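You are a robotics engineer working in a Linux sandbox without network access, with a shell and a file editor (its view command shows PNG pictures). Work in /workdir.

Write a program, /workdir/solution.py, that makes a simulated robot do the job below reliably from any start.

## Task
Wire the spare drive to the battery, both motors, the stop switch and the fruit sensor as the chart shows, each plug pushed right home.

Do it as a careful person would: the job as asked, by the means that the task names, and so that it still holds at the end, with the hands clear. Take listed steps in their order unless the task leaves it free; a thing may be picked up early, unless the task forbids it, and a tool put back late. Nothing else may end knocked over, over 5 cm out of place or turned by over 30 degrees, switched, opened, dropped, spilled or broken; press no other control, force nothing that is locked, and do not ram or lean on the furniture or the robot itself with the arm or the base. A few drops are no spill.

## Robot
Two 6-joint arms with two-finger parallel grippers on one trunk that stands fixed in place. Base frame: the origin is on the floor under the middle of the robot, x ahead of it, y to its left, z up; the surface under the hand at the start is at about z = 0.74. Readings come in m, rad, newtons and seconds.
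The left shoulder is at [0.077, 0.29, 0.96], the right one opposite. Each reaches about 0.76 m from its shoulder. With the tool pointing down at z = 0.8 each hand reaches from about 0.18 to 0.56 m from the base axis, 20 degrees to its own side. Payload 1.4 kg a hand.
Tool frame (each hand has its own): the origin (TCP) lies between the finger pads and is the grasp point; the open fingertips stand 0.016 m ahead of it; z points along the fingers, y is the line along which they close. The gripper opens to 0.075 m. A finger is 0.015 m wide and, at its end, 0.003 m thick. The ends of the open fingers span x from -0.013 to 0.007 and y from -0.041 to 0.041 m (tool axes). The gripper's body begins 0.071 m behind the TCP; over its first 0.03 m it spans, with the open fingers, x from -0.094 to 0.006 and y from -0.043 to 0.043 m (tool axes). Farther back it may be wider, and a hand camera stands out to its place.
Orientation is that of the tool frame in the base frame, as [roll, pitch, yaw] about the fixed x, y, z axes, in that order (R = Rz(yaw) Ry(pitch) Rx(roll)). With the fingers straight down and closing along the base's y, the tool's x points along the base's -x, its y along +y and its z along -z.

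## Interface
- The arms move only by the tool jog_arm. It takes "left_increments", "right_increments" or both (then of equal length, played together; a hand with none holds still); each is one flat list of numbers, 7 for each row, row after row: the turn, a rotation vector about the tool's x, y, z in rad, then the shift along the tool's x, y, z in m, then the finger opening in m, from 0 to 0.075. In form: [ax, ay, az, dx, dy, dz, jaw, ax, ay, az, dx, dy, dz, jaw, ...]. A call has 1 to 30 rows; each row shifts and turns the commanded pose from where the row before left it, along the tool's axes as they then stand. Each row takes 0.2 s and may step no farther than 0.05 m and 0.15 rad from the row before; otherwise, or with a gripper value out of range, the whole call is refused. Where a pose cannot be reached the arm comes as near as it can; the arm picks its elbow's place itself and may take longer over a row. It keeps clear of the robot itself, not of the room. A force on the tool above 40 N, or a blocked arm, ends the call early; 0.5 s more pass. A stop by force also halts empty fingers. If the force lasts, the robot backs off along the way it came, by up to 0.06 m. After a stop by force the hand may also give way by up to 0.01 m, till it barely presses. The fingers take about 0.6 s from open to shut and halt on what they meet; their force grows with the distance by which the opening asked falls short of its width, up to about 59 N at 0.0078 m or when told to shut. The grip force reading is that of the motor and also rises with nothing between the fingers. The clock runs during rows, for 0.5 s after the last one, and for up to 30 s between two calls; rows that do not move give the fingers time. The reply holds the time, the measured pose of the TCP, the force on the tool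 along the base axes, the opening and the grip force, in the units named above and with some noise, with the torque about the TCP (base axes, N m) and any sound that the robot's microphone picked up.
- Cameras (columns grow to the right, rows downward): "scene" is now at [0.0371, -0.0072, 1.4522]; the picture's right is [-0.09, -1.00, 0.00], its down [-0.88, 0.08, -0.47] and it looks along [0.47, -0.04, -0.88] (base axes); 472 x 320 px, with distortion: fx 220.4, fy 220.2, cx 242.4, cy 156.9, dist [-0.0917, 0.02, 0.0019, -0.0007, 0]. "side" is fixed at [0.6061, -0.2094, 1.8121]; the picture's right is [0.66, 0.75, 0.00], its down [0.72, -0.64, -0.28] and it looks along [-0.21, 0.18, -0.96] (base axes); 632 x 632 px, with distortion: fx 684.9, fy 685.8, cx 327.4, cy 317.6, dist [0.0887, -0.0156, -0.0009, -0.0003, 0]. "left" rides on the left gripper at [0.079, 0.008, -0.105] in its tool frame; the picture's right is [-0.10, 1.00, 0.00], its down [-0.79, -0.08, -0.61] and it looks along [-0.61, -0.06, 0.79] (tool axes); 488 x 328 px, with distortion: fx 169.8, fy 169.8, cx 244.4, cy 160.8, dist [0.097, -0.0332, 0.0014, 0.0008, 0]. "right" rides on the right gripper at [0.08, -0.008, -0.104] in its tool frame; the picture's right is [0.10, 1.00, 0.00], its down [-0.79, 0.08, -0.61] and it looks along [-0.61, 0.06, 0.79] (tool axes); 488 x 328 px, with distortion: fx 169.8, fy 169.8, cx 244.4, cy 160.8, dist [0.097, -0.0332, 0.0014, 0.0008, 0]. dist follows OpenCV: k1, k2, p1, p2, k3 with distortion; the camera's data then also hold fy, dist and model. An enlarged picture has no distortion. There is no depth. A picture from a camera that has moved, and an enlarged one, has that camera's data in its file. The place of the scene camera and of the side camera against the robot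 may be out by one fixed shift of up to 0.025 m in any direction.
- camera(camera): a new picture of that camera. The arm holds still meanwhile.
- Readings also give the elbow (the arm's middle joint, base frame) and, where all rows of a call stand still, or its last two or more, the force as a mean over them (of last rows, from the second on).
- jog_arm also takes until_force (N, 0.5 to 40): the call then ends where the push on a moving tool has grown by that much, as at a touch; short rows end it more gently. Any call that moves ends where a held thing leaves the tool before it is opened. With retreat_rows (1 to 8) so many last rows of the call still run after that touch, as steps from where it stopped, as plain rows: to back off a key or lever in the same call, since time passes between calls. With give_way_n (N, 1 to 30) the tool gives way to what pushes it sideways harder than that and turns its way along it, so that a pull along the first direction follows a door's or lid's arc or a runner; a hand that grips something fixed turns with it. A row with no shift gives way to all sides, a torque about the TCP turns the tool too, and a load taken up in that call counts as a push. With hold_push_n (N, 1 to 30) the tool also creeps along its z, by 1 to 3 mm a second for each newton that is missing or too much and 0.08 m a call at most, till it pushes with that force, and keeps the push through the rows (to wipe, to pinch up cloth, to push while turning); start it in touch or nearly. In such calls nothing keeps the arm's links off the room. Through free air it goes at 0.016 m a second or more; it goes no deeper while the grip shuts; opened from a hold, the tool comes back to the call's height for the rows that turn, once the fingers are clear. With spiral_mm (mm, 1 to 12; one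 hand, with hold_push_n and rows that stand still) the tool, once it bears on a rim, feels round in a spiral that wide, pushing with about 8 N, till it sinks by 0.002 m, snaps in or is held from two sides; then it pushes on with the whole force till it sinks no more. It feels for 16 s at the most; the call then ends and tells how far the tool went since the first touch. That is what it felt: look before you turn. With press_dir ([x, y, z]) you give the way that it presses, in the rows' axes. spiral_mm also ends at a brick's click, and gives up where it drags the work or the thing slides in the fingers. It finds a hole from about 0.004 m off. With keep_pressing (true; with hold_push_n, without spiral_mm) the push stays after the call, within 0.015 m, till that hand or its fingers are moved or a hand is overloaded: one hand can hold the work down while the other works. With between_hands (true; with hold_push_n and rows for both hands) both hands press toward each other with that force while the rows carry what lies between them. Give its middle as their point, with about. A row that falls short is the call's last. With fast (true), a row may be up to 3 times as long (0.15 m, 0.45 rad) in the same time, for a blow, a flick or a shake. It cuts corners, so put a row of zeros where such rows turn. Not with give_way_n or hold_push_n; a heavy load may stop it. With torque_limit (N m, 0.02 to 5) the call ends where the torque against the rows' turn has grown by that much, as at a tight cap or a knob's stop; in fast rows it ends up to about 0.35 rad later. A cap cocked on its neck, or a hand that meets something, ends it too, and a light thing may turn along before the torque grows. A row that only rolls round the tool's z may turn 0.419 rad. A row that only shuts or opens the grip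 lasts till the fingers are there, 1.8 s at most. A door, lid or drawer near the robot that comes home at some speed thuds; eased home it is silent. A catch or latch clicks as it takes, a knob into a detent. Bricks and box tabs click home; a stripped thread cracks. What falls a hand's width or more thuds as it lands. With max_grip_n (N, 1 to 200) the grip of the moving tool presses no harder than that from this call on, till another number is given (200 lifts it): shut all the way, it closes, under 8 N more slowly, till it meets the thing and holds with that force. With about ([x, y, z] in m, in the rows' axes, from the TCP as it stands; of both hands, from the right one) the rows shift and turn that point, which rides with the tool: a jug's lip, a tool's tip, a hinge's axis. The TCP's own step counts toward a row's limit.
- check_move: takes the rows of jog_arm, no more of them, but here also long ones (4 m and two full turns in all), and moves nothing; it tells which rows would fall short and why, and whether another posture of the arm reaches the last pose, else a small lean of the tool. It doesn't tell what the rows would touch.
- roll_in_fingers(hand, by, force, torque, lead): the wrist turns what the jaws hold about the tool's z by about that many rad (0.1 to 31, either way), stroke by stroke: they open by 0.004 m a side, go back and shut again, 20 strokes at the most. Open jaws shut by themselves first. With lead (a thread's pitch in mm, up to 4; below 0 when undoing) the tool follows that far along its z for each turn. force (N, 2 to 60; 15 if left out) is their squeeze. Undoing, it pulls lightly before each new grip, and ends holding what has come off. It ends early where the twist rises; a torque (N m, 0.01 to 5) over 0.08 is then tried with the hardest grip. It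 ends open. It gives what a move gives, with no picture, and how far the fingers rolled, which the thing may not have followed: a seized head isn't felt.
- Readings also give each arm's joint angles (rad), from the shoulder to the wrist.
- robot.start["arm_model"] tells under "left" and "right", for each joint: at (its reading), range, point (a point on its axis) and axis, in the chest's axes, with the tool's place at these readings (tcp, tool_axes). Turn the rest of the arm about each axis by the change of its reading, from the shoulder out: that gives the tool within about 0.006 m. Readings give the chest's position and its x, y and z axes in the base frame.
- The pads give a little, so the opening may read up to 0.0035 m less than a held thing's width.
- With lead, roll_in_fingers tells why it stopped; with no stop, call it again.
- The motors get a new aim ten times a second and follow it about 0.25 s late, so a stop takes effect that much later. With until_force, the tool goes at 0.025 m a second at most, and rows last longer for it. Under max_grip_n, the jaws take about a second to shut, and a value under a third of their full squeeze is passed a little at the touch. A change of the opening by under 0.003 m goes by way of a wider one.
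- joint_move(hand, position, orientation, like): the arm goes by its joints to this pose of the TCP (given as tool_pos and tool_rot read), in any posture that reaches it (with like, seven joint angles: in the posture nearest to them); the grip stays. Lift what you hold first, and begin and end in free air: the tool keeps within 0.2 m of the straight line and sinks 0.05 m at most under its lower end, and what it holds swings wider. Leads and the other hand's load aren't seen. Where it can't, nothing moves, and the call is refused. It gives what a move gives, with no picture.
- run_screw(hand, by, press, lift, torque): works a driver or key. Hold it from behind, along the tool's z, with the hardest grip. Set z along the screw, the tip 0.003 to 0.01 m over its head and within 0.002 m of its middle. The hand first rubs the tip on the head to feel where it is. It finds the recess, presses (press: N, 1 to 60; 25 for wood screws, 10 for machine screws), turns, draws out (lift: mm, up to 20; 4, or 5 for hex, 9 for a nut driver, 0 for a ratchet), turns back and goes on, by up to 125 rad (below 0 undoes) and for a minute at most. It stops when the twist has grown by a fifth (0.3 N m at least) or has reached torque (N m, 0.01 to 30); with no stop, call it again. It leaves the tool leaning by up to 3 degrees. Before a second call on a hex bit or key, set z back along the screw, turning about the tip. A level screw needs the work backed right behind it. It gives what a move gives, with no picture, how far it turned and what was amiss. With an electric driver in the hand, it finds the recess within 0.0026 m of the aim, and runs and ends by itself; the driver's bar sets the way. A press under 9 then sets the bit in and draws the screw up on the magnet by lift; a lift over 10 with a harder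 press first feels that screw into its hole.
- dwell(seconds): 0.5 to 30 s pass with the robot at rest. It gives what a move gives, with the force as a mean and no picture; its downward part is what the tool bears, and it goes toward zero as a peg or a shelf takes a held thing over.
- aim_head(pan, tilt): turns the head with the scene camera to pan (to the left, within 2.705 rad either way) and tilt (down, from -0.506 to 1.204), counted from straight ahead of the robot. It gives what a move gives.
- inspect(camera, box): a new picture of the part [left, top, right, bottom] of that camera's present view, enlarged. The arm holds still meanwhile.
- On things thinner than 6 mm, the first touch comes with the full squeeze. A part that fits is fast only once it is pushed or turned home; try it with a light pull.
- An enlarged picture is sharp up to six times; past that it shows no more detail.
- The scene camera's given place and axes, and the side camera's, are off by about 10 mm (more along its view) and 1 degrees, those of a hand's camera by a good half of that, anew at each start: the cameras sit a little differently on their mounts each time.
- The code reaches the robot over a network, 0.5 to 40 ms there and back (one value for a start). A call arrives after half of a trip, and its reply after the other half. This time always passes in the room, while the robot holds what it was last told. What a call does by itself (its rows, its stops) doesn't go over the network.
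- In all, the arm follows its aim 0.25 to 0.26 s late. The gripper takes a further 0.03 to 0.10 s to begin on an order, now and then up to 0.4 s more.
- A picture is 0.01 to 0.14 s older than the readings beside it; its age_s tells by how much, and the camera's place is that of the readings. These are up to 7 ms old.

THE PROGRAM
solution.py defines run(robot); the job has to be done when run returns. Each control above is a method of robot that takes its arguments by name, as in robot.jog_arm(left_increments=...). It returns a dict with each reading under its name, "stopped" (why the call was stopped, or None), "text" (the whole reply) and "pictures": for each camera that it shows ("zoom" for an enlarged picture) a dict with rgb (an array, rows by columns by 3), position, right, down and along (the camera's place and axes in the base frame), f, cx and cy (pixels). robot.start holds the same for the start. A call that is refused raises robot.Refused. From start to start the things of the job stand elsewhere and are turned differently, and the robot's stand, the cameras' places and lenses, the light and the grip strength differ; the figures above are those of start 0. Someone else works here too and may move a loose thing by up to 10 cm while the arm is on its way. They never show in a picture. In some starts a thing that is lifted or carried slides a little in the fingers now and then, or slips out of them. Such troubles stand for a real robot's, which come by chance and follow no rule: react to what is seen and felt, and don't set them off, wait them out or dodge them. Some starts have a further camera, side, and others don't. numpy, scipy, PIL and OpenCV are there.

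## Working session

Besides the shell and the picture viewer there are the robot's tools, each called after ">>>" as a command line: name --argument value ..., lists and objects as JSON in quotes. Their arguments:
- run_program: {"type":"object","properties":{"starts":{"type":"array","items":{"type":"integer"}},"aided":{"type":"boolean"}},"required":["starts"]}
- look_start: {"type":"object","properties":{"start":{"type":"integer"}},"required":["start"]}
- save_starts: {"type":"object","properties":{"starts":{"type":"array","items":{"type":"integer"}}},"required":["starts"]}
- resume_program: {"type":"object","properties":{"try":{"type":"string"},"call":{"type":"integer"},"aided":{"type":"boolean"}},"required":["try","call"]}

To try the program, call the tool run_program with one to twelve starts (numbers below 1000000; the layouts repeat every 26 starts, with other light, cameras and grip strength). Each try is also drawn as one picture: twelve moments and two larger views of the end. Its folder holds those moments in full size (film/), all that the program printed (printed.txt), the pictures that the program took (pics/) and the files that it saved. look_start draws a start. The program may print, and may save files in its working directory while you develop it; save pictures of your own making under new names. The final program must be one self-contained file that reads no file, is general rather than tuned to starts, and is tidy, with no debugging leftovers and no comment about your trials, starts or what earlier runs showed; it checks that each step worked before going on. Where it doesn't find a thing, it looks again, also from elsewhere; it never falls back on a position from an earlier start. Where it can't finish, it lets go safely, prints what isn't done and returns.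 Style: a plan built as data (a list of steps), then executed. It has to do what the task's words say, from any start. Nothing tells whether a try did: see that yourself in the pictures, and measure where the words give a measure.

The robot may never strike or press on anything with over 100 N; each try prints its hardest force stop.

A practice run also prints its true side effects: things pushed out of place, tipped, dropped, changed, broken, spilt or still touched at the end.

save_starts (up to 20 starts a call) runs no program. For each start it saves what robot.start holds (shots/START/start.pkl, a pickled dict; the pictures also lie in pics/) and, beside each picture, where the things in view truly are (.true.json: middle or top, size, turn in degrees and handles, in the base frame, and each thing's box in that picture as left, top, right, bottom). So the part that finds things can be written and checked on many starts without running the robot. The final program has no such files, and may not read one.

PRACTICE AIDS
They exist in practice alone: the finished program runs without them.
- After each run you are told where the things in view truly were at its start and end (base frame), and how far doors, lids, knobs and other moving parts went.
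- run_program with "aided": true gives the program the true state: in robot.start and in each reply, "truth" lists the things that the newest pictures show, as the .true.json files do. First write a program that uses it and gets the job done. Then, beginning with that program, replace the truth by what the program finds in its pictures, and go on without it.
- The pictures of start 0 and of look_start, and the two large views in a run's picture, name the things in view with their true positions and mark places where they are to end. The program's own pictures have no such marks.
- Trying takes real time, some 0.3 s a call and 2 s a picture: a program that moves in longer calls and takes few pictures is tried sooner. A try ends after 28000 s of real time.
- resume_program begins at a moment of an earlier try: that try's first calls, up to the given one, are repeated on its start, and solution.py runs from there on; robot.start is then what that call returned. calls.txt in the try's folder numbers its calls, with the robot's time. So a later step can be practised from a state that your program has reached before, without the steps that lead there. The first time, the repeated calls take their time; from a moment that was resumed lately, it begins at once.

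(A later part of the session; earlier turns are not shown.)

```bash
cd /workdir && wc -l src/*.py devrun.py && cat src/a_head.py src/b_view.py
```

```text
  130 src/a_head.py
  106 src/b_view.py
  131 src/c_row.py
  132 src/c_splug.py
  155 src/d_arm.py
  212 src/e_hand.py
  165 src/f_survey.py
  299 src/g_plan.py
  283 src/h_work.py
   88 devrun.py
 1701 total
"""Wires the packer drive to the battery, both motors, the stop switch and the fruit sensor.

Places are given in the bench frame: its origin is on the table under the drive's middle port,
x points into the fronts of the units, y to the left along their row and z up. A pose is a 4 x 4
matrix. A plug's frame has its origin in the middle of its body and x along its pin.
"""
from collections import namedtuple
from contextlib import suppress
from itertools import product

import cv2
import numpy as np
from scipy.optimize import least_squares
from scipy.sparse import coo_matrix
from scipy.sparse.csgraph import dijkstra
from scipy.spatial.distance import cdist
from scipy.spatial.transform import Rotation
from scipy.special import softmax

# ---------------------------------------------------------------- the job and its parts

# The wiring chart: lead, port of the drive, unit.
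CHART = [
    ("red", "POWER port", "battery"),
    ("blue", "X port", "X motor"),
    ("yellow", "Y port", "Y motor"),
    ("white", "STOP port", "stop switch"),
    ("green", "SENSOR port", "fruit sensor"),
]
LEAD_COLOURS = [colour for colour, _, _ in CHART]
COLOUR_AT = {name: colour for colour, *names in CHART for name in names}

# The units, screwed down in one row. `top` is the box of what stands on a unit: x, half width, z.
Unit = namedtuple("Unit", "y width height depth rgb top")
BATTERY = Unit(0.320, 0.110, 0.078, 0.070, (75, 75, 82), (0.000, 0.055, 0.094))
X_MOTOR = Unit(0.198, 0.070, 0.074, 0.069, (150, 143, 130), (0.005, 0.029, 0.122))
DRIVE = Unit(0.000, 0.2595, 0.079, 0.072, (42, 40, 46), (0.030, 0.125, 0.092))
Y_MOTOR = X_MOTOR._replace(y=-0.198)
STOP = Unit(-0.295, 0.062, 0.074, 0.060, (200, 155, 20), (0.008, 0.022, 0.102))
SENSOR = Unit(-0.385, 0.056, 0.074, 0.050, (35, 75, 140), (0.015, 0.010, 0.114))
UNITS = [BATTERY, X_MOTOR, DRIVE, Y_MOTOR, STOP, SENSOR]
UNIT_ROUNDING = 0.0035
TABLE_RGB = (190, 172, 140)
TABLE_Z = 0.74
TABLE_FRONT, TABLE_HALF_WIDTH = -0.255, 0.588
CABLE_LENGTH = 0.42
LEAD_LENGTH = 0.47  # from the middle of one plug to that of the other

Socket = namedtuple("Socket", "unit place")
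SOCKETS = {name: Socket(unit, np.array([0.0, unit.y + y, 0.040])) for name, unit, y in [
    ("battery", BATTERY, 0), ("X motor", X_MOTOR, 0), ("POWER port", DRIVE, 0.10),
    ("X port", DRIVE, 0.05), ("Y port", DRIVE, 0), ("STOP port", DRIVE, -0.05),
    ("SENSOR port", DRIVE, -0.10), ("Y motor", Y_MOTOR, 0), ("stop switch", STOP, 0),
    ("fruit sensor", SENSOR, 0)]}
HOLE_RADIUS, RIM_RADIUS = 0.0033, 0.0039


class Setback(Exception):
    """A step went wrong, so that the table has to be looked at anew."""


# ---------------------------------------------------------------- geometry

inv = np.linalg.inv
norm = np.linalg.norm


def pose(rotation=np.eye(3), place=(0, 0, 0)):
    result = np.eye(4)
    result[:3, :3], result[:3, 3] = rotation, place
    return result


def turn(x=0.0, y=0.0, z=0.0):
    return pose(Rotation.from_rotvec([x, y, z]).as_matrix())


def shift(x=0.0, y=0.0, z=0.0):
    return pose(place=(x, y, z))


def nudge(six):
    """The pose for a rotation vector followed by a shift."""
    return pose(Rotation.from_rotvec(six[:3]).as_matrix(), six[3:6])


def gap(first, second):
    """What leads from one pose to another, in the axes of the first: the inverse of nudge."""
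    step = inv(first) @ second
    return np.r_[Rotation.from_matrix(step[:3, :3]).as_rotvec(), step[:3, 3]]


def apply(frame, points):
    return np.asarray(points) @ frame[:3, :3].T + frame[:3, 3]


def corners(middle, half_size):
    return middle + np.array(list(product((-1, 1), repeat=3))) * half_size


def unit_length(vectors):
    return vectors / norm(vectors, axis=-1, keepdims=True)


def spread(radians, metres):
    return np.r_[np.broadcast_to(radians, 3), np.broadcast_to(metres, 3)]


def fit_pose(start, misfit, prior, doubt, outlier):
    """The pose near `start` with the least misfit; `prior` is trusted within `doubt`."""
    def residuals(six):
        trial = start @ nudge(six)
        errors = misfit(trial)
        softened = outlier * np.sign(errors) * np.sqrt(np.log1p((errors / outlier) ** 2))
        return np.r_[softened, gap(prior, trial) / doubt]

    found = least_squares(residuals, np.zeros(6), x_scale=spread(1.0, 0.1), max_nfev=25)
    return start @ nudge(found.x)



def minimise(costs_of, count):
    """The six numbers, each of about size 1, with the least cost, by ever narrower trials."""
    random = np.random.default_rng(0)
    trials = random.standard_normal((4 * count, 6))
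    for _ in range(8):
        best = trials[np.argsort(costs_of(trials))[:35]]
        middle = best[:10].mean(axis=0)
        trials = random.multivariate_normal(middle, 1.3 * np.cov(best.T), count)
    return middle

# ---------------------------------------------------------------- pictures

def sample(image, pixels):
    """The image at an array of pixel places with two or more leading axes."""
    grid = pixels.astype(np.float32).reshape(len(pixels), -1, 2)
    values = cv2.remap(image, grid, None, cv2.INTER_LINEAR, borderMode=cv2.BORDER_REPLICATE)
    return values.reshape(pixels.shape[:-1] + image.shape[2:])


def peak_offset(before, at, after):
    """Where between its neighbours a sampled peak truly lies."""
    return np.clip(0.5 * (before - after) / np.minimum(before - 2 * at + after, -1e-9), -1, 1)


class Sightings(namedtuple("Sightings", "points normals offsets weights")):
    """Points of a thing, each seen `offset` along `normal` in a picture of focal length 1."""

    def misfit(self, to_camera):
        points = apply(to_camera, self.points)
        along = (points[:, :2] / points[:, 2:] * self.normals).sum(axis=1)
        return (along - self.offsets) * self.weights


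class View:
    """An enlarged picture, which is free of distortion. `blind` marks what the gripper hides."""

    def __init__(self, picture):
        self.rgb = picture["rgb"].astype(np.float32)
        self.f = picture["f"]
        self.centre = np.array([picture["cx"], picture["cy"]])
        axes = np.column_stack([picture["right"], picture["down"], picture["along"]])
        self.told_pose = pose(Rotation.from_matrix(axes).as_matrix(), picture["position"])
        self.blind = np.zeros(self.rgb.shape[:2], np.uint8)

    def pixels(self, points):
        """Projects points given in the camera's frame."""
        return points[..., :2] / np.maximum(points[..., 2:], 1e-3) * self.f + self.centre

    def rays(self, pixels):
        flat = (np.asarray(pixels, float) - self.centre) / self.f
        return np.concatenate([flat, np.ones_like(flat[..., :1])], axis=-1)

    def shows(self, pixels, margin=2):
        size = np.array(self.rgb.shape[1::-1]) - 1
        within = ((pixels > margin) & (pixels < size - margin)).all(axis=-1)
        column, row = np.moveaxis(np.clip(pixels, 0, size).astype(int), -1, 0)
        return within & (self.blind[row, column] == 0)

    def mask_out(self, points, margin):
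        """Marks the outline of these camera-frame points as hidden; `margin` is an angle."""
        points = np.column_stack([points[:, :2], np.maximum(points[:, 2], 0.01)])
        outline = cv2.convexHull(np.clip(self.pixels(points), -8000, 8000).astype(np.int32))
        cv2.fillConvexPoly(self.blind, outline, 1)
        cv2.polylines(self.blind, [outline], True, 1, int(2 * margin * self.f) + 1)

    def edges(self, pixels, normals, reach):
        """How far along each normal the strongest edge near each pixel lies, and its strength."""
        steps = np.arange(-reach - 1, reach + 1.01, 0.5)
        across = steps[None, :, None, None] * normals[:, None, None]
        along = np.arange(-2, 3)[None, None, :, None] * (normals[:, ::-1] * [1, -1])[:, None, None]
        profile = sample(self.rgb, pixels[:, None, None] + across + along).mean(axis=2)
        profile /= profile.mean(axis=(1, 2), keepdims=True) + 30
        slope, steps = norm(profile[:, 2:] - profile[:, :-2], axis=-1), steps[1:-1]
        best = np.argmax(slope * np.exp(-0.5 * (steps / reach) ** 2), axis=1)
        best = np.clip(best, 1, len(steps) - 2)
        around = [slope[np.arange(len(best)), best + k] for k in (-1, 0, 1)]
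        return steps[best] + 0.5 * peak_offset(*around), around[1]


    def sight_edges(self, to_camera, points, tangents, reach):
        """Measures a thing's edges near where they are expected; `reach` is an angle."""
        reach = max(2.0, reach * self.f)
        pixels = self.pixels(apply(to_camera, points))
        along = self.pixels(apply(to_camera, points + 1e-4 * tangents)) - pixels
        keep = self.shows(pixels, reach + 4)
        if not keep.any():
            return Sightings(np.zeros((0, 3)), np.zeros((0, 2)), np.zeros(0), np.zeros(0))
        normals = unit_length(along[keep])[:, ::-1] * [1, -1]
        distances, strengths = self.edges(pixels[keep], normals, reach)
        offsets = (self.rays(pixels[keep])[:, :2] * normals).sum(axis=1) + distances / self.f
        return Sightings(points[keep], normals, offsets, (strengths > 0.05) * self.f / 0.8)


class Camera:
    def __init__(self, robot, name):
        self.robot, self.name = robot, name
        picture = robot.start["pictures"][name]
        self.size = np.array(picture["rgb"].shape[1::-1])
        self.lens = np.array([[picture["f"], 0, picture["cx"]],
                              [0, picture.get("fy", picture["f"]), picture["cy"]], [0, 0, 1]])
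        self.distortion = np.array(picture.get("dist", np.zeros(5)), float)

    def look(self, points=None):
        """A picture enlarged on these points of the camera's frame, or of the whole view."""
        low, high = np.zeros(2), self.size
        if points is not None:
            flat = np.clip(points[:, :2] / np.maximum(points[:, 2:], 1e-3), -1.5, 1.5)
            pixels = cv2.projectPoints(np.c_[flat, np.ones(len(flat))], np.zeros(3), np.zeros(3),
                                       self.lens, self.distortion)[0][:, 0]
            size = self.size * np.clip((np.ptp(pixels, axis=0) / self.size).max(), 1 / 6, 1)
            middle = (pixels.min(axis=0) + pixels.max(axis=0)) / 2
            low = np.clip(middle - size / 2, 0, self.size - size)
            high = np.minimum(low + size, self.size)
        reply = self.robot.inspect(camera=self.name, box=[float(v) for v in (*low, *high)])
        return View(reply["pictures"]["zoom"])
```

```bash
cd /workdir && cat src/c_row.py src/c_splug.py
```

```text
# ---------------------------------------------------------------- finding the row of units

def unit_boxes():
    """Low and high corners of the units, followed by those of what stands on them."""
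    low = [(0, u.y - u.width / 2, 0) for u in UNITS]
    high = [(u.depth, u.y + u.width / 2, u.height) for u in UNITS]
    low += [(u.top[0], u.y - u.top[1], u.height) for u in UNITS]
    high += [(u.depth, u.y + u.top[1], u.top[2]) for u in UNITS]
    return np.array(low), np.array(high)


def colour_spots():
    """Points on the units' fronts and on the table round them, with their usual log colour."""
    spots = []
    for unit in UNITS:
        across = unit.y + np.linspace(-1, 1, int(unit.width / 0.009)) * (unit.width / 2 - 0.004)
        spots += [((0, y, z), unit.rgb) for y in across for z in (0.005, 0.016, 0.03, 0.05, 0.069)]
        spots += [((x, y, 0), TABLE_RGB) for y in across for x in (-0.006, -0.02)]
        spots += [((x, unit.y + side * (unit.width / 2 + 0.012), 0), TABLE_RGB)
                  for side in (-1, 1) for x in (-0.006, 0, 0.006)]
    places, colours = zip(*spots)
    return np.array(places), np.log(np.array(colours) + 20.0)


def rounded_edges():
    """Points on the axes of the units' upright and lower edges, their two faces, and the unit."""
    edges = []
    for index, unit in enumerate(UNITS):
        low, size = BOX_LOW[index], BOX_HIGH[index] - BOX_LOW[index]
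        for axis, sides in product(range(3), product((0, 1), repeat=2)):
            others = [k for k in range(3) if k != axis]
            if axis != 2 and sides[1] == 1:
                continue
            faces = np.eye(3)[others] * (2 * np.array(sides)[:, None] - 1)
            for along in np.arange(0.006, size[axis] - 0.005, 0.005):
                place = low - UNIT_ROUNDING * faces.sum(axis=0)
                place[others] += size[others] * sides
                place[axis] += along
                edges.append((place, *faces, index))
    return [np.array(column) for column in zip(*edges)]


BOX_LOW, BOX_HIGH = unit_boxes()
SPOT_PLACES, SPOT_COLOURS = colour_spots()
EDGE_PLACES, EDGE_FACE_A, EDGE_FACE_B, EDGE_UNIT = rounded_edges()


def match_colours(view, camera, doubt):
    """Rough camera pose: the one within `doubt` (bench axes) at which the row's colours fit."""
    image = cv2.GaussianBlur(np.log(view.rgb + 20), (0, 0), 1.5)
    eye = camera[:3, 3]

    def costs_of(trials):
        turns = Rotation.from_rotvec(trials[:, :3] * doubt[:3]).as_matrix() @ camera[:3, :3]
        pixels = view.pixels((SPOT_PLACES - eye - (trials[:, 3:] * doubt[3:])[:, None]) @ turns)
        seen = view.shows(pixels)
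        count = seen.sum(axis=1)
        errors = (sample(image, pixels) - SPOT_COLOURS) * seen[..., None]
        errors -= errors.sum(axis=1, keepdims=True) / np.maximum(count, 1)[:, None, None]
        costs = (np.minimum(norm(errors, axis=-1), 0.8) * seen).sum(axis=1)
        return (costs + 0.8 * 20) / (count + 20) + 0.002 * (trials ** 2).sum(axis=1)

    six = minimise(costs_of, 1000) * doubt
    return pose(turn(*six[:3])[:3, :3] @ camera[:3, :3], eye + six[3:])


def find_socket(view, camera, name, reach):
    """The ray (camera frame) to a socket's rim, sought within `reach` of its place, or None."""
    unit, place = SOCKETS[name]
    cell = 0.0002
    half, small = int((0.0055 + reach) / cell), int(0.0055 / cell)
    steps = np.arange(-half, half + 1) * cell
    front = place + np.stack(np.broadcast_arrays(0, steps[None], steps[:, None]), axis=-1)
    pixels = view.pixels(apply(inv(camera), front))
    if not view.shows(pixels[half, half], margin=0.004 * view.f / norm(place - camera[:3, 3])):
        return None
    radius = np.hypot(*np.meshgrid(*[np.arange(-small, small + 1) * cell] * 2))
    pattern = np.select([radius < HOLE_RADIUS, radius < RIM_RADIUS], [45, 150], np.mean(unit.rgb))
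    blur = 0.7 / norm(pixels[[half, half + 1], [half + 1, half]] - pixels[half, half], axis=1)
    pattern = cv2.GaussianBlur(pattern.astype(np.float32), (0, 0), blur[0], sigmaY=blur[1])
    scores = cv2.matchTemplate(sample(view.rgb.mean(axis=2), pixels), pattern, cv2.TM_CCOEFF_NORMED)
    _, score, _, (column, row) = cv2.minMaxLoc(scores)
    if score < 0.6 or not 0 < min(column, row) <= max(column, row) < len(scores) - 1:
        return None
    y = column + peak_offset(*scores[row, column - 1:column + 2]) + small - half
    z = row + peak_offset(*scores[row - 1:row + 2, column]) + small - half
    found = apply(inv(camera), place + [0, y * cell, z * cell])
    return found / found[2]


def sight_sockets(view, camera, names, reach):
    rays = {name: find_socket(view, camera, name, reach) for name in names}
    rays = {name: ray for name, ray in rays.items() if ray is not None}
    points = np.array([SOCKETS[name].place for name in rays for _ in "uv"]).reshape(-1, 3)
    offsets = np.array([ray[:2] for ray in rays.values()]).ravel()
    weights = np.full(len(offsets), view.f / 0.25)
    return Sightings(points, np.tile(np.eye(2), (len(rays), 1)), offsets, weights), set(rays)


def sight_outlines(view, camera, reach):
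    """Measures those edges of the units that stand out against the table or the background."""
    eye = camera[:3, 3]
    sight = EDGE_PLACES - eye
    tangents = np.cross(EDGE_FACE_A, EDGE_FACE_B)
    outward = unit_length(np.cross(tangents, sight))
    outward *= np.sign((outward * (EDGE_FACE_A + EDGE_FACE_B)).sum(axis=1))[:, None]
    points = EDGE_PLACES + UNIT_ROUNDING * outward
    on_outline = (sight * EDGE_FACE_A).sum(axis=1) * (sight * EDGE_FACE_B).sum(axis=1) < 0
    ends = [(corner[:, None] - eye) / (points - eye) for corner in (BOX_LOW - 1e-3, BOX_HIGH + 1e-3)]
    crossed = np.minimum(*ends).max(axis=-1) < np.maximum(*ends).min(axis=-1)
    crossed[EDGE_UNIT, np.arange(len(points))] = False
    keep = on_outline & ~crossed.any(axis=0)
    return view.sight_edges(inv(camera), points[keep], tangents[keep], reach / norm(eye[[0, 2]]))


def locate_camera(views, camera, prior, doubt, names, reaches):
    """Camera pose from the sockets `names` and the units' edges, and the sockets that fit it."""
    for socket_reach, edge_reach in reaches:
        parts = [sight_sockets(view, camera, names, socket_reach)[0] for view in views]
        if edge_reach:
            parts += [sight_outlines(view, camera, edge_reach) for view in views]
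        seen = Sightings(*map(np.concatenate, zip(*parts)))
        camera = fit_pose(camera, lambda trial: seen.misfit(inv(trial)), prior, doubt,
                          outlier=socket_reach / 0.001)
    return camera, set().union(*[sight_sockets(view, camera, names, 0.001)[1] for view in views])


WIDE_SEARCH = [(0.010, 0), (0.006, 0.004), (0.003, 0.0025), (0.002, 0.0015)]
NEAR_SEARCH = [(0.005, 0), (0.003, 0.002), (0.002, 0.0015)]


# ---------------------------------------------------------------- finding plugs

PLUG_HALF = np.array([0.015, 0.008, 0.008])
PLUG_ROUNDING = 0.0028
PIN_TIP = 0.025
BOOT_RINGS = [(-0.015, 0.005), (-0.025, 0.003)]  # the black cone behind the body: x, radius

# How things look, matt and with a sheen, where the table looks like TABLE_RGB.
PALETTE = {
    "red": [(200, 35, 30), (218, 79, 70)],
    "blue": [(30, 85, 195), (74, 118, 209)],
    "yellow": [(240, 190, 15), (255, 220, 72)],
    "white": [(256, 255, 252)],
    "green": [(25, 145, 65), (75, 171, 97)],
    "black": [(60, 58, 58)],
    "table": [TABLE_RGB],
}


class Colours:
    """Tells the colours of the palette apart in one camera, whose tint is read off the table."""

    def __init__(self, view, camera):
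        spots = np.stack(np.meshgrid(np.arange(-0.22, -0.03, 0.004), np.arange(-0.4, 0.4, 0.004),
                                     [0.0]), axis=-1)[:, :, 0]
        pixels = view.pixels(apply(inv(camera), spots))
        self.tint = np.median(sample(view.rgb, pixels)[view.shows(pixels)], axis=0) / TABLE_RGB
        cube = self.features(np.array(list(product(range(2, 256, 4), repeat=3)), np.float32))
        distances = []
        for name, looks in PALETTE.items():
            shades = np.geomspace(0.4 if name == "white" else 0.3, 1.25, 9)[:, None, None]
            looks = self.features(np.minimum(shades * looks * self.tint, 255).reshape(-1, 3))
            distances.append(cdist(cube, looks, "sqeuclidean").min(axis=1))
        self.shares = dict(zip(PALETTE, softmax(-np.array(distances, np.float32) / 0.01, axis=0)))

    @staticmethod
    def features(rgb):
        return np.log(rgb + 25) @ [[0.25, 0.71, 0.41], [0.25, -0.71, 0.41], [0.25, 0, -0.82]]

    def maps(self, rgb):
        """For each name in the palette, how surely each pixel has that colour."""
        cells = (cv2.GaussianBlur(rgb, (0, 0), 0.8) / 4).astype(int) @ [64 * 64, 64, 1]
        return {name: shares[cells] for name, shares in self.shares.items()}

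    def outshines_table(self, rgb):
        """Tells a white cable from the grey fringes of the others."""
        return rgb.mean(axis=2) > min(1.1 * np.mean(self.tint * TABLE_RGB), 240)


def other_leads(maps, colour):
    return sum(maps[name] for name in LEAD_COLOURS if name != colour)


def outline(points, eye, rounding):
    """Points along the outline of the rounded hull of `points`, their tangents and normals."""
    sight = unit_length(points.mean(axis=0) - eye)
    plane = np.linalg.svd(sight[None])[2][1:]
    flat = (points - eye) @ plane.T / ((points - eye) @ sight)[:, None]
    hull = points[cv2.convexHull(flat.astype(np.float32), returnPoints=False).ravel()]
    sides = np.roll(hull, -1, axis=0) - hull
    outward = unit_length(np.cross(sides, hull - eye))
    outward *= np.sign((outward * (hull - points.mean(axis=0))).sum(axis=1))[:, None]
    places, normals = [], []
    for first, side, normal, before in zip(hull, sides, outward, np.roll(outward, 1, axis=0)):
        count = int(norm(np.cross(side, sight)) / 0.001) + 1
        places += [first + side * (step + 0.5) / count for step in range(count)]
        normals += [normal] * count
        if rounding:
            places.append(first)
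            normals.append(unit_length(normal + before))
    places = places + rounding * np.array(normals)
    return places, unit_length(np.cross(normals, places - eye)), np.array(normals)


def plug_outlines(eye):
    """What `eye` sees of the outlines of a plug's body and of its boot."""
    angles = np.linspace(0, 2 * np.pi, 20, endpoint=False)
    rings = np.array([(x, r * np.cos(a), r * np.sin(a)) for x, r in BOOT_RINGS for a in angles])
    body = outline(corners(np.zeros(3), PLUG_HALF - PLUG_ROUNDING), eye, PLUG_ROUNDING)
    boot = outline(rings, eye, 0)
    along = np.arange(-0.04, -0.0149, 0.001)
    radii = np.interp(along, *np.transpose(BOOT_RINGS[::-1])) + 0.0005
    off_axis = np.cross(unit_length(body[0] - eye)[:, None], np.outer(along, [1, 0, 0]) - eye)
    clear = (norm(off_axis, axis=-1) > radii).all(axis=1)
    rays = boot[0] - eye
    at_back = eye + rays * (-PLUG_HALF[0] - eye[0]) / rays[:, :1]
    hidden = (eye[0] > -PLUG_HALF[0]) & (abs(at_back[:, 1:]) < PLUG_HALF[1:]).all(axis=1)
    in_sight = ~hidden & (boot[0][:, 0] > -0.023)
    return [part[clear] for part in body], [part[in_sight] for part in boot]


def search_plug(view, maps, colour, to_camera, doubt):
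    """The pose within `doubt` at which a plug's shape covers its colour best, and how well.

    Other leads may lie over the plug, so their colours count half in the search.
    """
    (body, _, outward), (boot, _, off_boot) = plug_outlines(inv(to_camera)[:3, 3])

    def rate(trials, hidden):
        terms = [(body - 0.001 * outward, maps[colour] + hidden, 0.5),
                 (body * [0.7, 0.4, 0.4], maps[colour] + hidden, 0.2),
                 (body + 0.001 * outward, maps[colour], -0.5),
                 (boot - 0.001 * off_boot, maps["black"] + hidden, 0.3),
                 (boot + 0.001 * off_boot, maps["black"], -0.2)]
        turns = to_camera[:3, :3] @ Rotation.from_rotvec(trials[:, :3] * doubt[:3]).as_matrix()
        places = apply(to_camera, trials[:, 3:] * doubt[3:])[:, None]
        return sum(weight * sample(image, view.pixels(points @ turns.transpose(0, 2, 1) + places))
                   .mean(axis=1) for points, image, weight in terms if len(points))

    hidden = other_leads(maps, colour) / 2
    best = minimise(lambda trials: 0.004 * (trials ** 2).sum(axis=1) - rate(trials, hidden), 400)
    return to_camera @ nudge(best * doubt), rate(best[None], 0)[0]


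def fit_plug(view, to_camera, prior, doubt):
    """The plug's pose in the camera's frame from its edges, and the share of them that fit."""
    for reach in (0.0015, 0.001, 0.0006):
        points, tangents, _ = map(np.concatenate, zip(*plug_outlines(inv(to_camera)[:3, 3])))
        seen = view.sight_edges(to_camera, points, tangents, reach / norm(to_camera[:3, 3]))
        seen = seen._replace(weights=seen.weights / 2)
        to_camera = fit_pose(to_camera, seen.misfit, prior, doubt, outlier=reach / 0.0006)
    return to_camera, np.sum((abs(seen.misfit(to_camera)) < 1) & (seen.weights > 0)) / len(points)


def find_plug(view, colours, colour, guess, doubt):
    """The pose of a plug of this colour within `doubt` of `guess` (camera frame), or None."""
    found, score = search_plug(view, colours.maps(view.rgb), colour, guess, doubt)
    if score < 0.4:
        return None
    found, share = fit_plug(view, found, guess, doubt)
    return found if share > 0.45 else None
```

```bash
cd /workdir && cat src/d_arm.py src/e_hand.py
```

```text
# ---------------------------------------------------------------- moving an arm

JOINTS = [0, 1, 3, 4, 5, 6]
FRICTION = np.array([5, 19, 14, 15, 12, 10]) * 1e-3  # by how much each motor trails its command
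SLACK = np.array([2.6, 0.5, 0, 0, 1.5, 0]) * 1e-3  # by how much each link trails its motor
SAG = np.array([0, 29, 21, 42, 0, 0]) * 1e-3  # by how much it gives for each m of the hand's lever
STIFFNESS = np.array([80, 80, 80, 10, 10, 10])  # N m for each rad that a motor is held back
ROW_TURN, ROW_SHIFT = 0.12, 0.04
JAW_OPEN = 0.075


def hand_pose(place, heading, lean):
    """The tool with its fingers down, then swung forward by `lean` and turned to `heading`."""
    return shift(*place) @ turn(z=heading) @ turn(y=np.pi - lean)


def stages(first, last, radians, metres, least=1):
    """Evenly spaced poses that lead from one pose to another in steps no longer than given."""
    six = gap(first, last)
    count = max(least, int(max(norm(six[:3]) / radians, norm(six[3:]) / metres)) + 1)
    return [first @ nudge(six * (step + 1) / count) for step in range(count)]


class Chain:
    """The kinematics of one arm, in the base frame."""

    def __init__(self, start, side):
        model = start["arm_model"][side]
        chest = pose(np.transpose(start["chest axes"]), start["chest position"])
        self.rest = np.array(model["at"])[JOINTS]
        self.low, self.high = np.array(model["range"])[JOINTS].T
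        self.pivots = apply(chest, model["point"])[JOINTS]
        self.axes = unit_length(np.array(model["axis"])[JOINTS] @ chest[:3, :3].T)
        self.skews = np.array([np.cross(np.eye(3), axis) for axis in self.axes])
        axes = Rotation.from_matrix(np.transpose(model["tool_axes"])).as_matrix()
        self.rest_tool = chest @ pose(axes, model["tcp"])

    def links(self, angles):
        """The tool's pose, and a point on each joint's axis with its direction."""
        change = (angles - self.rest)[:, None, None]
        turns = np.eye(3) + np.sin(change) * self.skews
        turns += (1 - np.cos(change)) * self.skews @ self.skews
        frame, pivots, axes = np.eye(4), [], []
        for rotation, pivot, axis in zip(turns, self.pivots, self.axes):
            pivots.append(frame[:3, :3] @ pivot + frame[:3, 3])
            axes.append(frame[:3, :3] @ axis)
            frame = frame @ pose(rotation, pivot - rotation @ pivot)
        return frame @ self.rest_tool, np.array(pivots), np.array(axes)

    def tool(self, angles):
        return self.links(angles)[0]

    def sag(self, angles):
        tool, pivots, axes = self.links(angles)
        return -SAG * np.cross(axes, apply(tool, [0, 0, -0.09]) - pivots)[:, 2]

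    def solve(self, goal, angles, free=np.ones(6), turn_weight=0.3):
        """The angles that come nearest to `goal` by the `free` joints, and by how far they miss."""
        for _ in range(40):
            tool, pivots, axes = self.links(angles)
            twist = Rotation.from_matrix(goal[:3, :3] @ tool[:3, :3].T).as_rotvec()
            error = np.r_[goal[:3, 3] - tool[:3, 3], turn_weight * twist]
            rates = np.vstack([np.cross(axes, tool[:3, 3] - pivots).T, turn_weight * axes.T]) * free
            step = np.linalg.solve(rates.T @ rates + 1e-4 * np.eye(6), rates.T @ error)
            step = np.clip(angles + step / max(1, 2 * abs(step).max()), self.low, self.high) - angles
            angles = angles + step
            if abs(step).max() < 1e-4:
                break
        return angles, norm(error)


class Arm:
    """Moves one arm by its readings. `lead` is how far each motor's command is ahead of it."""

    def __init__(self, robot, side):
        self.robot, self.side = robot, side
        self.chain = Chain(robot.start, side)
        self.lead = np.zeros(6)
        self.jaw = JAW_OPEN
        self.take_in(robot.start)

    @property
    def angles(self):
        return self.motors - SLACK * np.clip(1.5 * self.lead / FRICTION, -1, 1)

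    def read(self, name):
        return np.array(self.reply[f"{self.side}_{name}"])

    def take_in(self, reply):
        self.reply = reply
        rotation = Rotation.from_euler("xyz", self.read("tool_rot")).as_matrix()
        self.told_tool = pose(rotation, self.read("tool_pos"))
        self.motors = self.chain.solve(self.told_tool, self.read("joint angles")[JOINTS])[0]

    def play(self, commands, rest, pace=1, **options):
        """Leads the command through lists of joint angles, then rests for some rows."""
        commands = [self.motors + self.lead] + commands
        aims = [self.chain.tool(commands[0])]
        for command in commands[1:]:
            aims += stages(aims[-1], self.chain.tool(command), ROW_TURN, ROW_SHIFT, pace)
        rows = [gap(*pair) for pair in zip(aims, aims[1:])] + [np.zeros(6)] * rest
        for first in range(0, len(rows), 30):
            flat = [float(value) for row in rows[first:first + 30] for value in (*row, self.jaw)]
            try:
                self.take_in(self.robot.jog_arm(**{f"{self.side}_increments": flat}, **options))
            except self.robot.Refused as refusal:
                raise Setback(str(refusal)) from refusal
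            if self.reply["stopped"]:
                self.lead = np.zeros(6)
                raise Setback(self.reply["stopped"])
        self.lead = commands[-1] - self.motors

    def follow(self, path, rest=2):
        """Goes through free air by these joint angles, each command ahead by the friction."""
        commands, ahead, start = [], self.motors + self.lead - self.angles, self.motors
        for before, angles in zip([self.angles] + path, path):
            way = np.sign(angles - before) * (abs(angles - before) > 0.001)
            ahead = np.where(way, way * (FRICTION + SLACK), ahead)
            commands.append(np.clip(angles + ahead, self.chain.low, self.chain.high))
        self.play(commands, rest)
        if abs(self.lead).max() > 0.1:
            self.lead = np.zeros(6)
            raise Setback(f"the {self.side} arm is held back")
        slid = way * (self.motors - start) > 0.003
        self.lead += 0.6 * slid * (way * FRICTION - self.lead)
        self.lead = np.clip(self.lead, -1.5 * FRICTION, 1.5 * FRICTION)

    def grip(self, opening):
        self.jaw = opening
        self.play([], rest=3)

    def twists(self, point, force, moment=np.zeros(3)):
        """How far the commands lead the motors while the arm exerts this force at this point."""
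        tool, pivots, axes = self.chain.links(self.motors)
        return (np.cross(axes, apply(tool, point) - pivots) @ force + axes @ moment) / STIFFNESS

    def press(self, angles, point, force, **options):
        """Draws toward these angles and adds a force, given like its point in the tool's frame.

        The joints are soft, so each is wound up by just its share of the load: that pushes
        without bending the wrist.
        """
        ahead = (FRICTION + SLACK) * np.clip((angles - self.angles) / 0.003, -1, 1)
        load = self.twists(point, self.told_tool[:3, :3] @ force)
        self.play([angles + ahead + load], **{"rest": 2, "pace": 3, **options})

    def relax(self):
        """Takes the load off the joints, going by the force that their motors feel."""
        for _ in range(3):
            if norm(self.read("ft_force")) < 3.5:
                break
            self.lead = -self.twists(np.zeros(3), self.read("ft_force"), self.read("moment"))
            self.play([self.motors], rest=3, pace=2)
        self.lead = np.zeros(6)

# ---------------------------------------------------------------- a hand that sees where it is

FINGERTIP = np.array([0.007, 0.0015, 0.016])  # its corner next to the camera; y is from the pad
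FINGER_OUTLINE = np.array([(0.007, 0, 0.016), (-0.005, 0, 0.016), (0.007, 0.003, 0.016),
                           (0.008, 0.008, -0.01), (0.008, 0, -0.07), (-0.07, 0, -0.06),
                           (0.008, 0.032, -0.065), (-0.07, 0.032, -0.065)])
GRIPPER_BODY = corners(np.array([-0.041, 0, -0.09]), [0.049, 0.07, 0.03])

# What is unknown of a hand: its joints' zeros, the camera's mount, the bench's yaw and place.
MODEL_DOUBT = np.r_[[0.04] * 6, spread(0.006, [0.005, 0.005, 0.008]), 0.015, 0.02, 0.02, 0.004]

# Where a hand looks at the row from: x, y out from the robot's middle, z, heading, lean.
LOOKOUTS = [(-0.07, 0.25, 0.125, 0, 40), (-0.07, 0.05, 0.125, 0, 40), (-0.05, -0.1, 0.1, 0, 40),
            (-0.12, 0.0, 0.1, -80, 40), (-0.1, 0.1, 0.12, -20, 15), (-0.15, 0.2, 0.1, -45, 40),
            (-0.08, 0.2, 0.14, 0, 10), (-0.12, 0.3, 0.1, 30, 40), (-0.13, 0.25, 0.11, 0, 40)]
# In the base frame: where the left hand waits, and the way round the shoulder that leads there.
PARKING, GATE = np.array([0.15, 0.55, 1.0]), np.array([0.32, 0.42, 0.97])
ELBOW_RANGE = (0.8, 2.8)
CLEAR_OF_TRUNK = 0.19  # the least x of a hand's camera in the base frame
TRAVEL_HEIGHT = 0.15
HOIST_HEIGHT, HOIST_SPAN = 0.55, 0.55
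CLEAR_OF_ROW = -0.085  # behind this x a hand may turn any way


def on_fingers(points, width):
    """Points of one finger, with y counted from its pad, on both fingers in the tool's frame."""
    return [(points + [0, width / 2, 0]) * [1, side, 1] for side in (1, -1)]


def find_fingertips(views, mount):
    """The rays to the open fingertips, from pictures of them against various backgrounds."""
    brightest = np.max([view.rgb.mean(axis=2) for view in views], axis=0)
    steps, rays = np.arange(-0.018, 0.018, 0.0001), []
    for tip in apply(inv(mount), on_fingers(FINGERTIP, JAW_OPEN)):
        across = mount[1, :3]
        inward = unit_length(np.cross(tip, across))
        points = tip + steps[:, None, None] * inward + steps[None, :, None] * across
        patch = sample(brightest, views[0].pixels(points))
        level = (np.percentile(patch, 2) + np.percentile(patch[:len(steps) // 2], 50)) / 2
        count, labels = cv2.connectedComponents((patch < level).astype(np.uint8))
        finger = labels == np.argmax(np.bincount(labels[-1], minlength=count + 1)[1:]) + 1
        top = np.argmax(finger.sum(axis=1) > 10)
        widths = finger[top:top + 60].sum(axis=1)
        if top < 10 or len(widths) < 60 or not 40 < widths[-1] < 130:
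            return None
        found = points[top, np.nonzero(finger[top:top + 10])[1]].mean(axis=0)
        rays.append(found[:2] / found[2])
    return np.array(rays)


class Hand(Arm):
    """An arm in the bench frame, with a model that is fitted to what its camera sees of the row.

    `drift` is what the model misses at the place where the hand last took its bearings.
    """

    def __init__(self, robot, side):
        super().__init__(robot, side)
        self.sign = 1 if side == "left" else -1
        self.camera = Camera(robot, side)
        self.colours = None
        self.told_mount = inv(self.told_tool) @ View(robot.start["pictures"][side]).told_pose
        self.rough_bench, self.drift = np.eye(4), np.eye(4)
        self.errors = np.zeros(len(MODEL_DOUBT))
        self.offsets, self.mount, self.bench = self.model(self.errors)
        self.fixes = []
        self.fingertips = None

    def model(self, errors):
        """The joints' offsets, the camera in the tool's frame and the bench in the base frame."""
        bench = self.rough_bench @ turn(z=errors[12]) @ shift(*errors[13:])
        return errors[:6], self.told_mount @ nudge(errors[6:12]), bench

    @property
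    def tool(self):
        angles = self.angles + self.chain.sag(self.angles) + self.offsets
        return inv(self.bench @ self.drift) @ self.chain.tool(angles)

    def solve(self, goal, angles, **options):
        bend = self.chain.sag(angles) + self.offsets
        angles, miss = self.chain.solve(self.bench @ self.drift @ goal, angles + bend, **options)
        return angles - bend, miss

    def refine_model(self):
        def residuals(errors):
            offsets, mount, bench = self.model(errors)
            parts = [errors / MODEL_DOUBT]
            parts += [gap(bench @ camera, self.chain.tool(angles + offsets) @ mount)
                      / spread(0.004, 0.001) for angles, camera in self.fixes]
            if self.fingertips is not None:
                tips = apply(inv(mount), on_fingers(FINGERTIP, JAW_OPEN))
                parts.append((tips[:, :2] / tips[:, 2:] - self.fingertips).ravel() / 0.001)
            return np.concatenate(parts)

        self.errors = least_squares(residuals, self.errors, x_scale=MODEL_DOUBT, loss="soft_l1",
                                    f_scale=2, max_nfev=15).x
        self.offsets, self.mount, self.bench = self.model(self.errors)

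    def look(self, points=None):
        """A picture enlarged on these points of the bench, with the gripper masked."""
        view = self.camera.look(None if points is None else
                                apply(inv(self.tool @ self.mount), points))
        for part in on_fingers(FINGER_OUTLINE, self.read("grip_width")) + [GRIPPER_BODY]:
            view.mask_out(apply(inv(self.mount), part), 0.02)
        return view

    def look_at_row(self):
        return [self.look(), self.look(corners((0, self.tool[1, 3], 0.035), [0, 0.08, 0.04]))]

    def take_bearings(self, views, sockets, doubt, reaches=NEAR_SEARCH):
        """Corrects the hand's pose by these views of the row; gives the sockets that fit it."""
        guess = self.tool @ self.mount
        camera, seen = locate_camera(views, guess, guess, doubt, sockets, reaches)
        self.drift = self.drift @ guess @ inv(camera)
        return seen

    def sight_plug(self, colour, guess, doubt):
        """The pose of the plug that lies within `doubt` of `guess`, or None."""
        camera = self.tool @ self.mount
        region = apply(inv(camera) @ guess, corners(0, [0.028, 0.012, 0.012] + 2 * doubt[3:]))
        view = self.camera.look(region)
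        found = find_plug(view, self.colours, colour, inv(camera) @ guess, doubt)
        return None if found is None else camera @ found

    def add_fix(self):
        """Refines the model by where the row is seen from the present pose."""
        views, guess = self.look_at_row(), self.tool @ self.mount
        doubt = spread(0.04, [0.015, 0.02, 0.01]) / (1 + min(len(self.fixes), 2))
        for search in (False, True)[len(self.fixes) < 2:]:
            camera = match_colours(views[0], guess, doubt) if search else guess
            camera, seen = locate_camera(views, camera, guess, doubt, SOCKETS, WIDE_SEARCH)
            if len(seen) >= 3:
                self.fixes.append((self.angles + self.chain.sag(self.angles), camera))
                self.refine_model()
                return

    def calibrate(self, bench):
        """Looks at the row from several poses and fits the model to what it sees."""
        self.rough_bench = self.bench = bench
        tips = apply(inv(self.told_mount), corners(FINGERTIP * [1, 0, 1], [0.02, 0.06, 0.005]))
        tip_views = []
        self.move(self.waypoint(GATE))
        for count, (x, y, z, heading, lean) in enumerate(LOOKOUTS * 2, start=1):
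            place = (x, self.sign * y - bench[1, 3], z)
            lookout = hand_pose(place, *np.radians([self.sign * heading, lean]))
            if self.reaches(lookout):
                self.move(lookout, rest=3)
                self.add_fix()
                tip_views.append(self.camera.look(tips))
            if count >= len(LOOKOUTS) and len(self.fixes) >= 5:
                self.fingertips = find_fingertips(tip_views, self.told_mount)
                if self.fingertips is not None:
                    self.refine_model()
                    self.colours = Colours(self.look(), self.tool @ self.mount)
                    return
        raise Setback(f"the {self.side} hand's camera cannot make out the units")

    def stretch(self, place):
        """How far from the shoulder a place is, seen from above."""
        return norm(apply(self.bench, place)[:2] - self.chain.pivots[0, :2])

    def aloft(self, place):
        """The tool held level and outward, high over this place or as near as it gets in y."""
        shoulder = apply(inv(self.bench), self.chain.pivots[0])
        ahead = place[0] - shoulder[0]
        farthest = np.sqrt(HOIST_SPAN ** 2 - ahead ** 2)
        aside = np.clip(place[1] - shoulder[1], -farthest, farthest)
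        return hand_pose((place[0], shoulder[1] + aside, HOIST_HEIGHT), np.arctan2(aside, ahead),
                         np.pi / 2)

    def reaches(self, goal):
        """Whether the tool can take this pose, off the trunk and with travel in every joint."""
        if (self.bench @ goal @ self.mount)[0, 3] < CLEAR_OF_TRUNK:
            return False
        angles, miss = self.solve(goal, self.chain.rest)
        spare = np.minimum(angles - self.chain.low, self.chain.high - angles)
        return miss < 0.0005 and spare.min() > 0.06 and ELBOW_RANGE[0] < angles[2] < ELBOW_RANGE[1]

    def move(self, *goals, rest=2):
        """Takes the tool along straight lines through these poses, turning it as best it can."""
        path = [self.angles]
        for first, last in zip((self.tool, *goals), goals):
            for stage in stages(first, last, 0.09, 0.03):
                path.append(self.solve(stage, path[-1], turn_weight=0.06)[0])
        self.follow(path[1:-1] + [self.solve(goals[-1], path[-1])[0]], rest)

    def settle(self, goal, within):
        """Homes in on a pose. The last steps use only the wrist, as the rest moves in jerks."""
        self.move(goal)
        for free in [np.ones(6)] * 2 + [np.array([0, 0, 0, 1, 1, 0])] * 2:
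            error = gap(self.tool, goal)
            if norm(error[3:]) < within and norm(error[:3]) < 0.03:
                break
            weight = 0.3 if free.all() else 0.02
            self.follow([self.solve(goal, self.angles, free=free, turn_weight=weight)[0]])

    def waypoint(self, place):
        """The tool's pose at a place of the base frame that is given for the left hand."""
        return inv(self.bench) @ hand_pose(place * [1, self.sign, 1], self.sign * 0.35, 0)

    def come_to(self, goal):
        """Goes from the parking place over the table and down to this pose."""
        self.move(self.waypoint(GATE), shift(z=max(0, TRAVEL_HEIGHT - goal[2, 3])) @ goal, goal)

    def park(self):
        """Rises clear of the table and goes to the side, out of the head camera's view."""
        self.drift = np.eye(4)
        self.jaw = JAW_OPEN
        x, y, z = self.tool[:3, 3]
        above = pose(self.tool[:3, :3], (min(x, CLEAR_OF_ROW), y, max(z, TRAVEL_HEIGHT)))
        self.move(above, self.waypoint(GATE), self.waypoint(PARKING))
```

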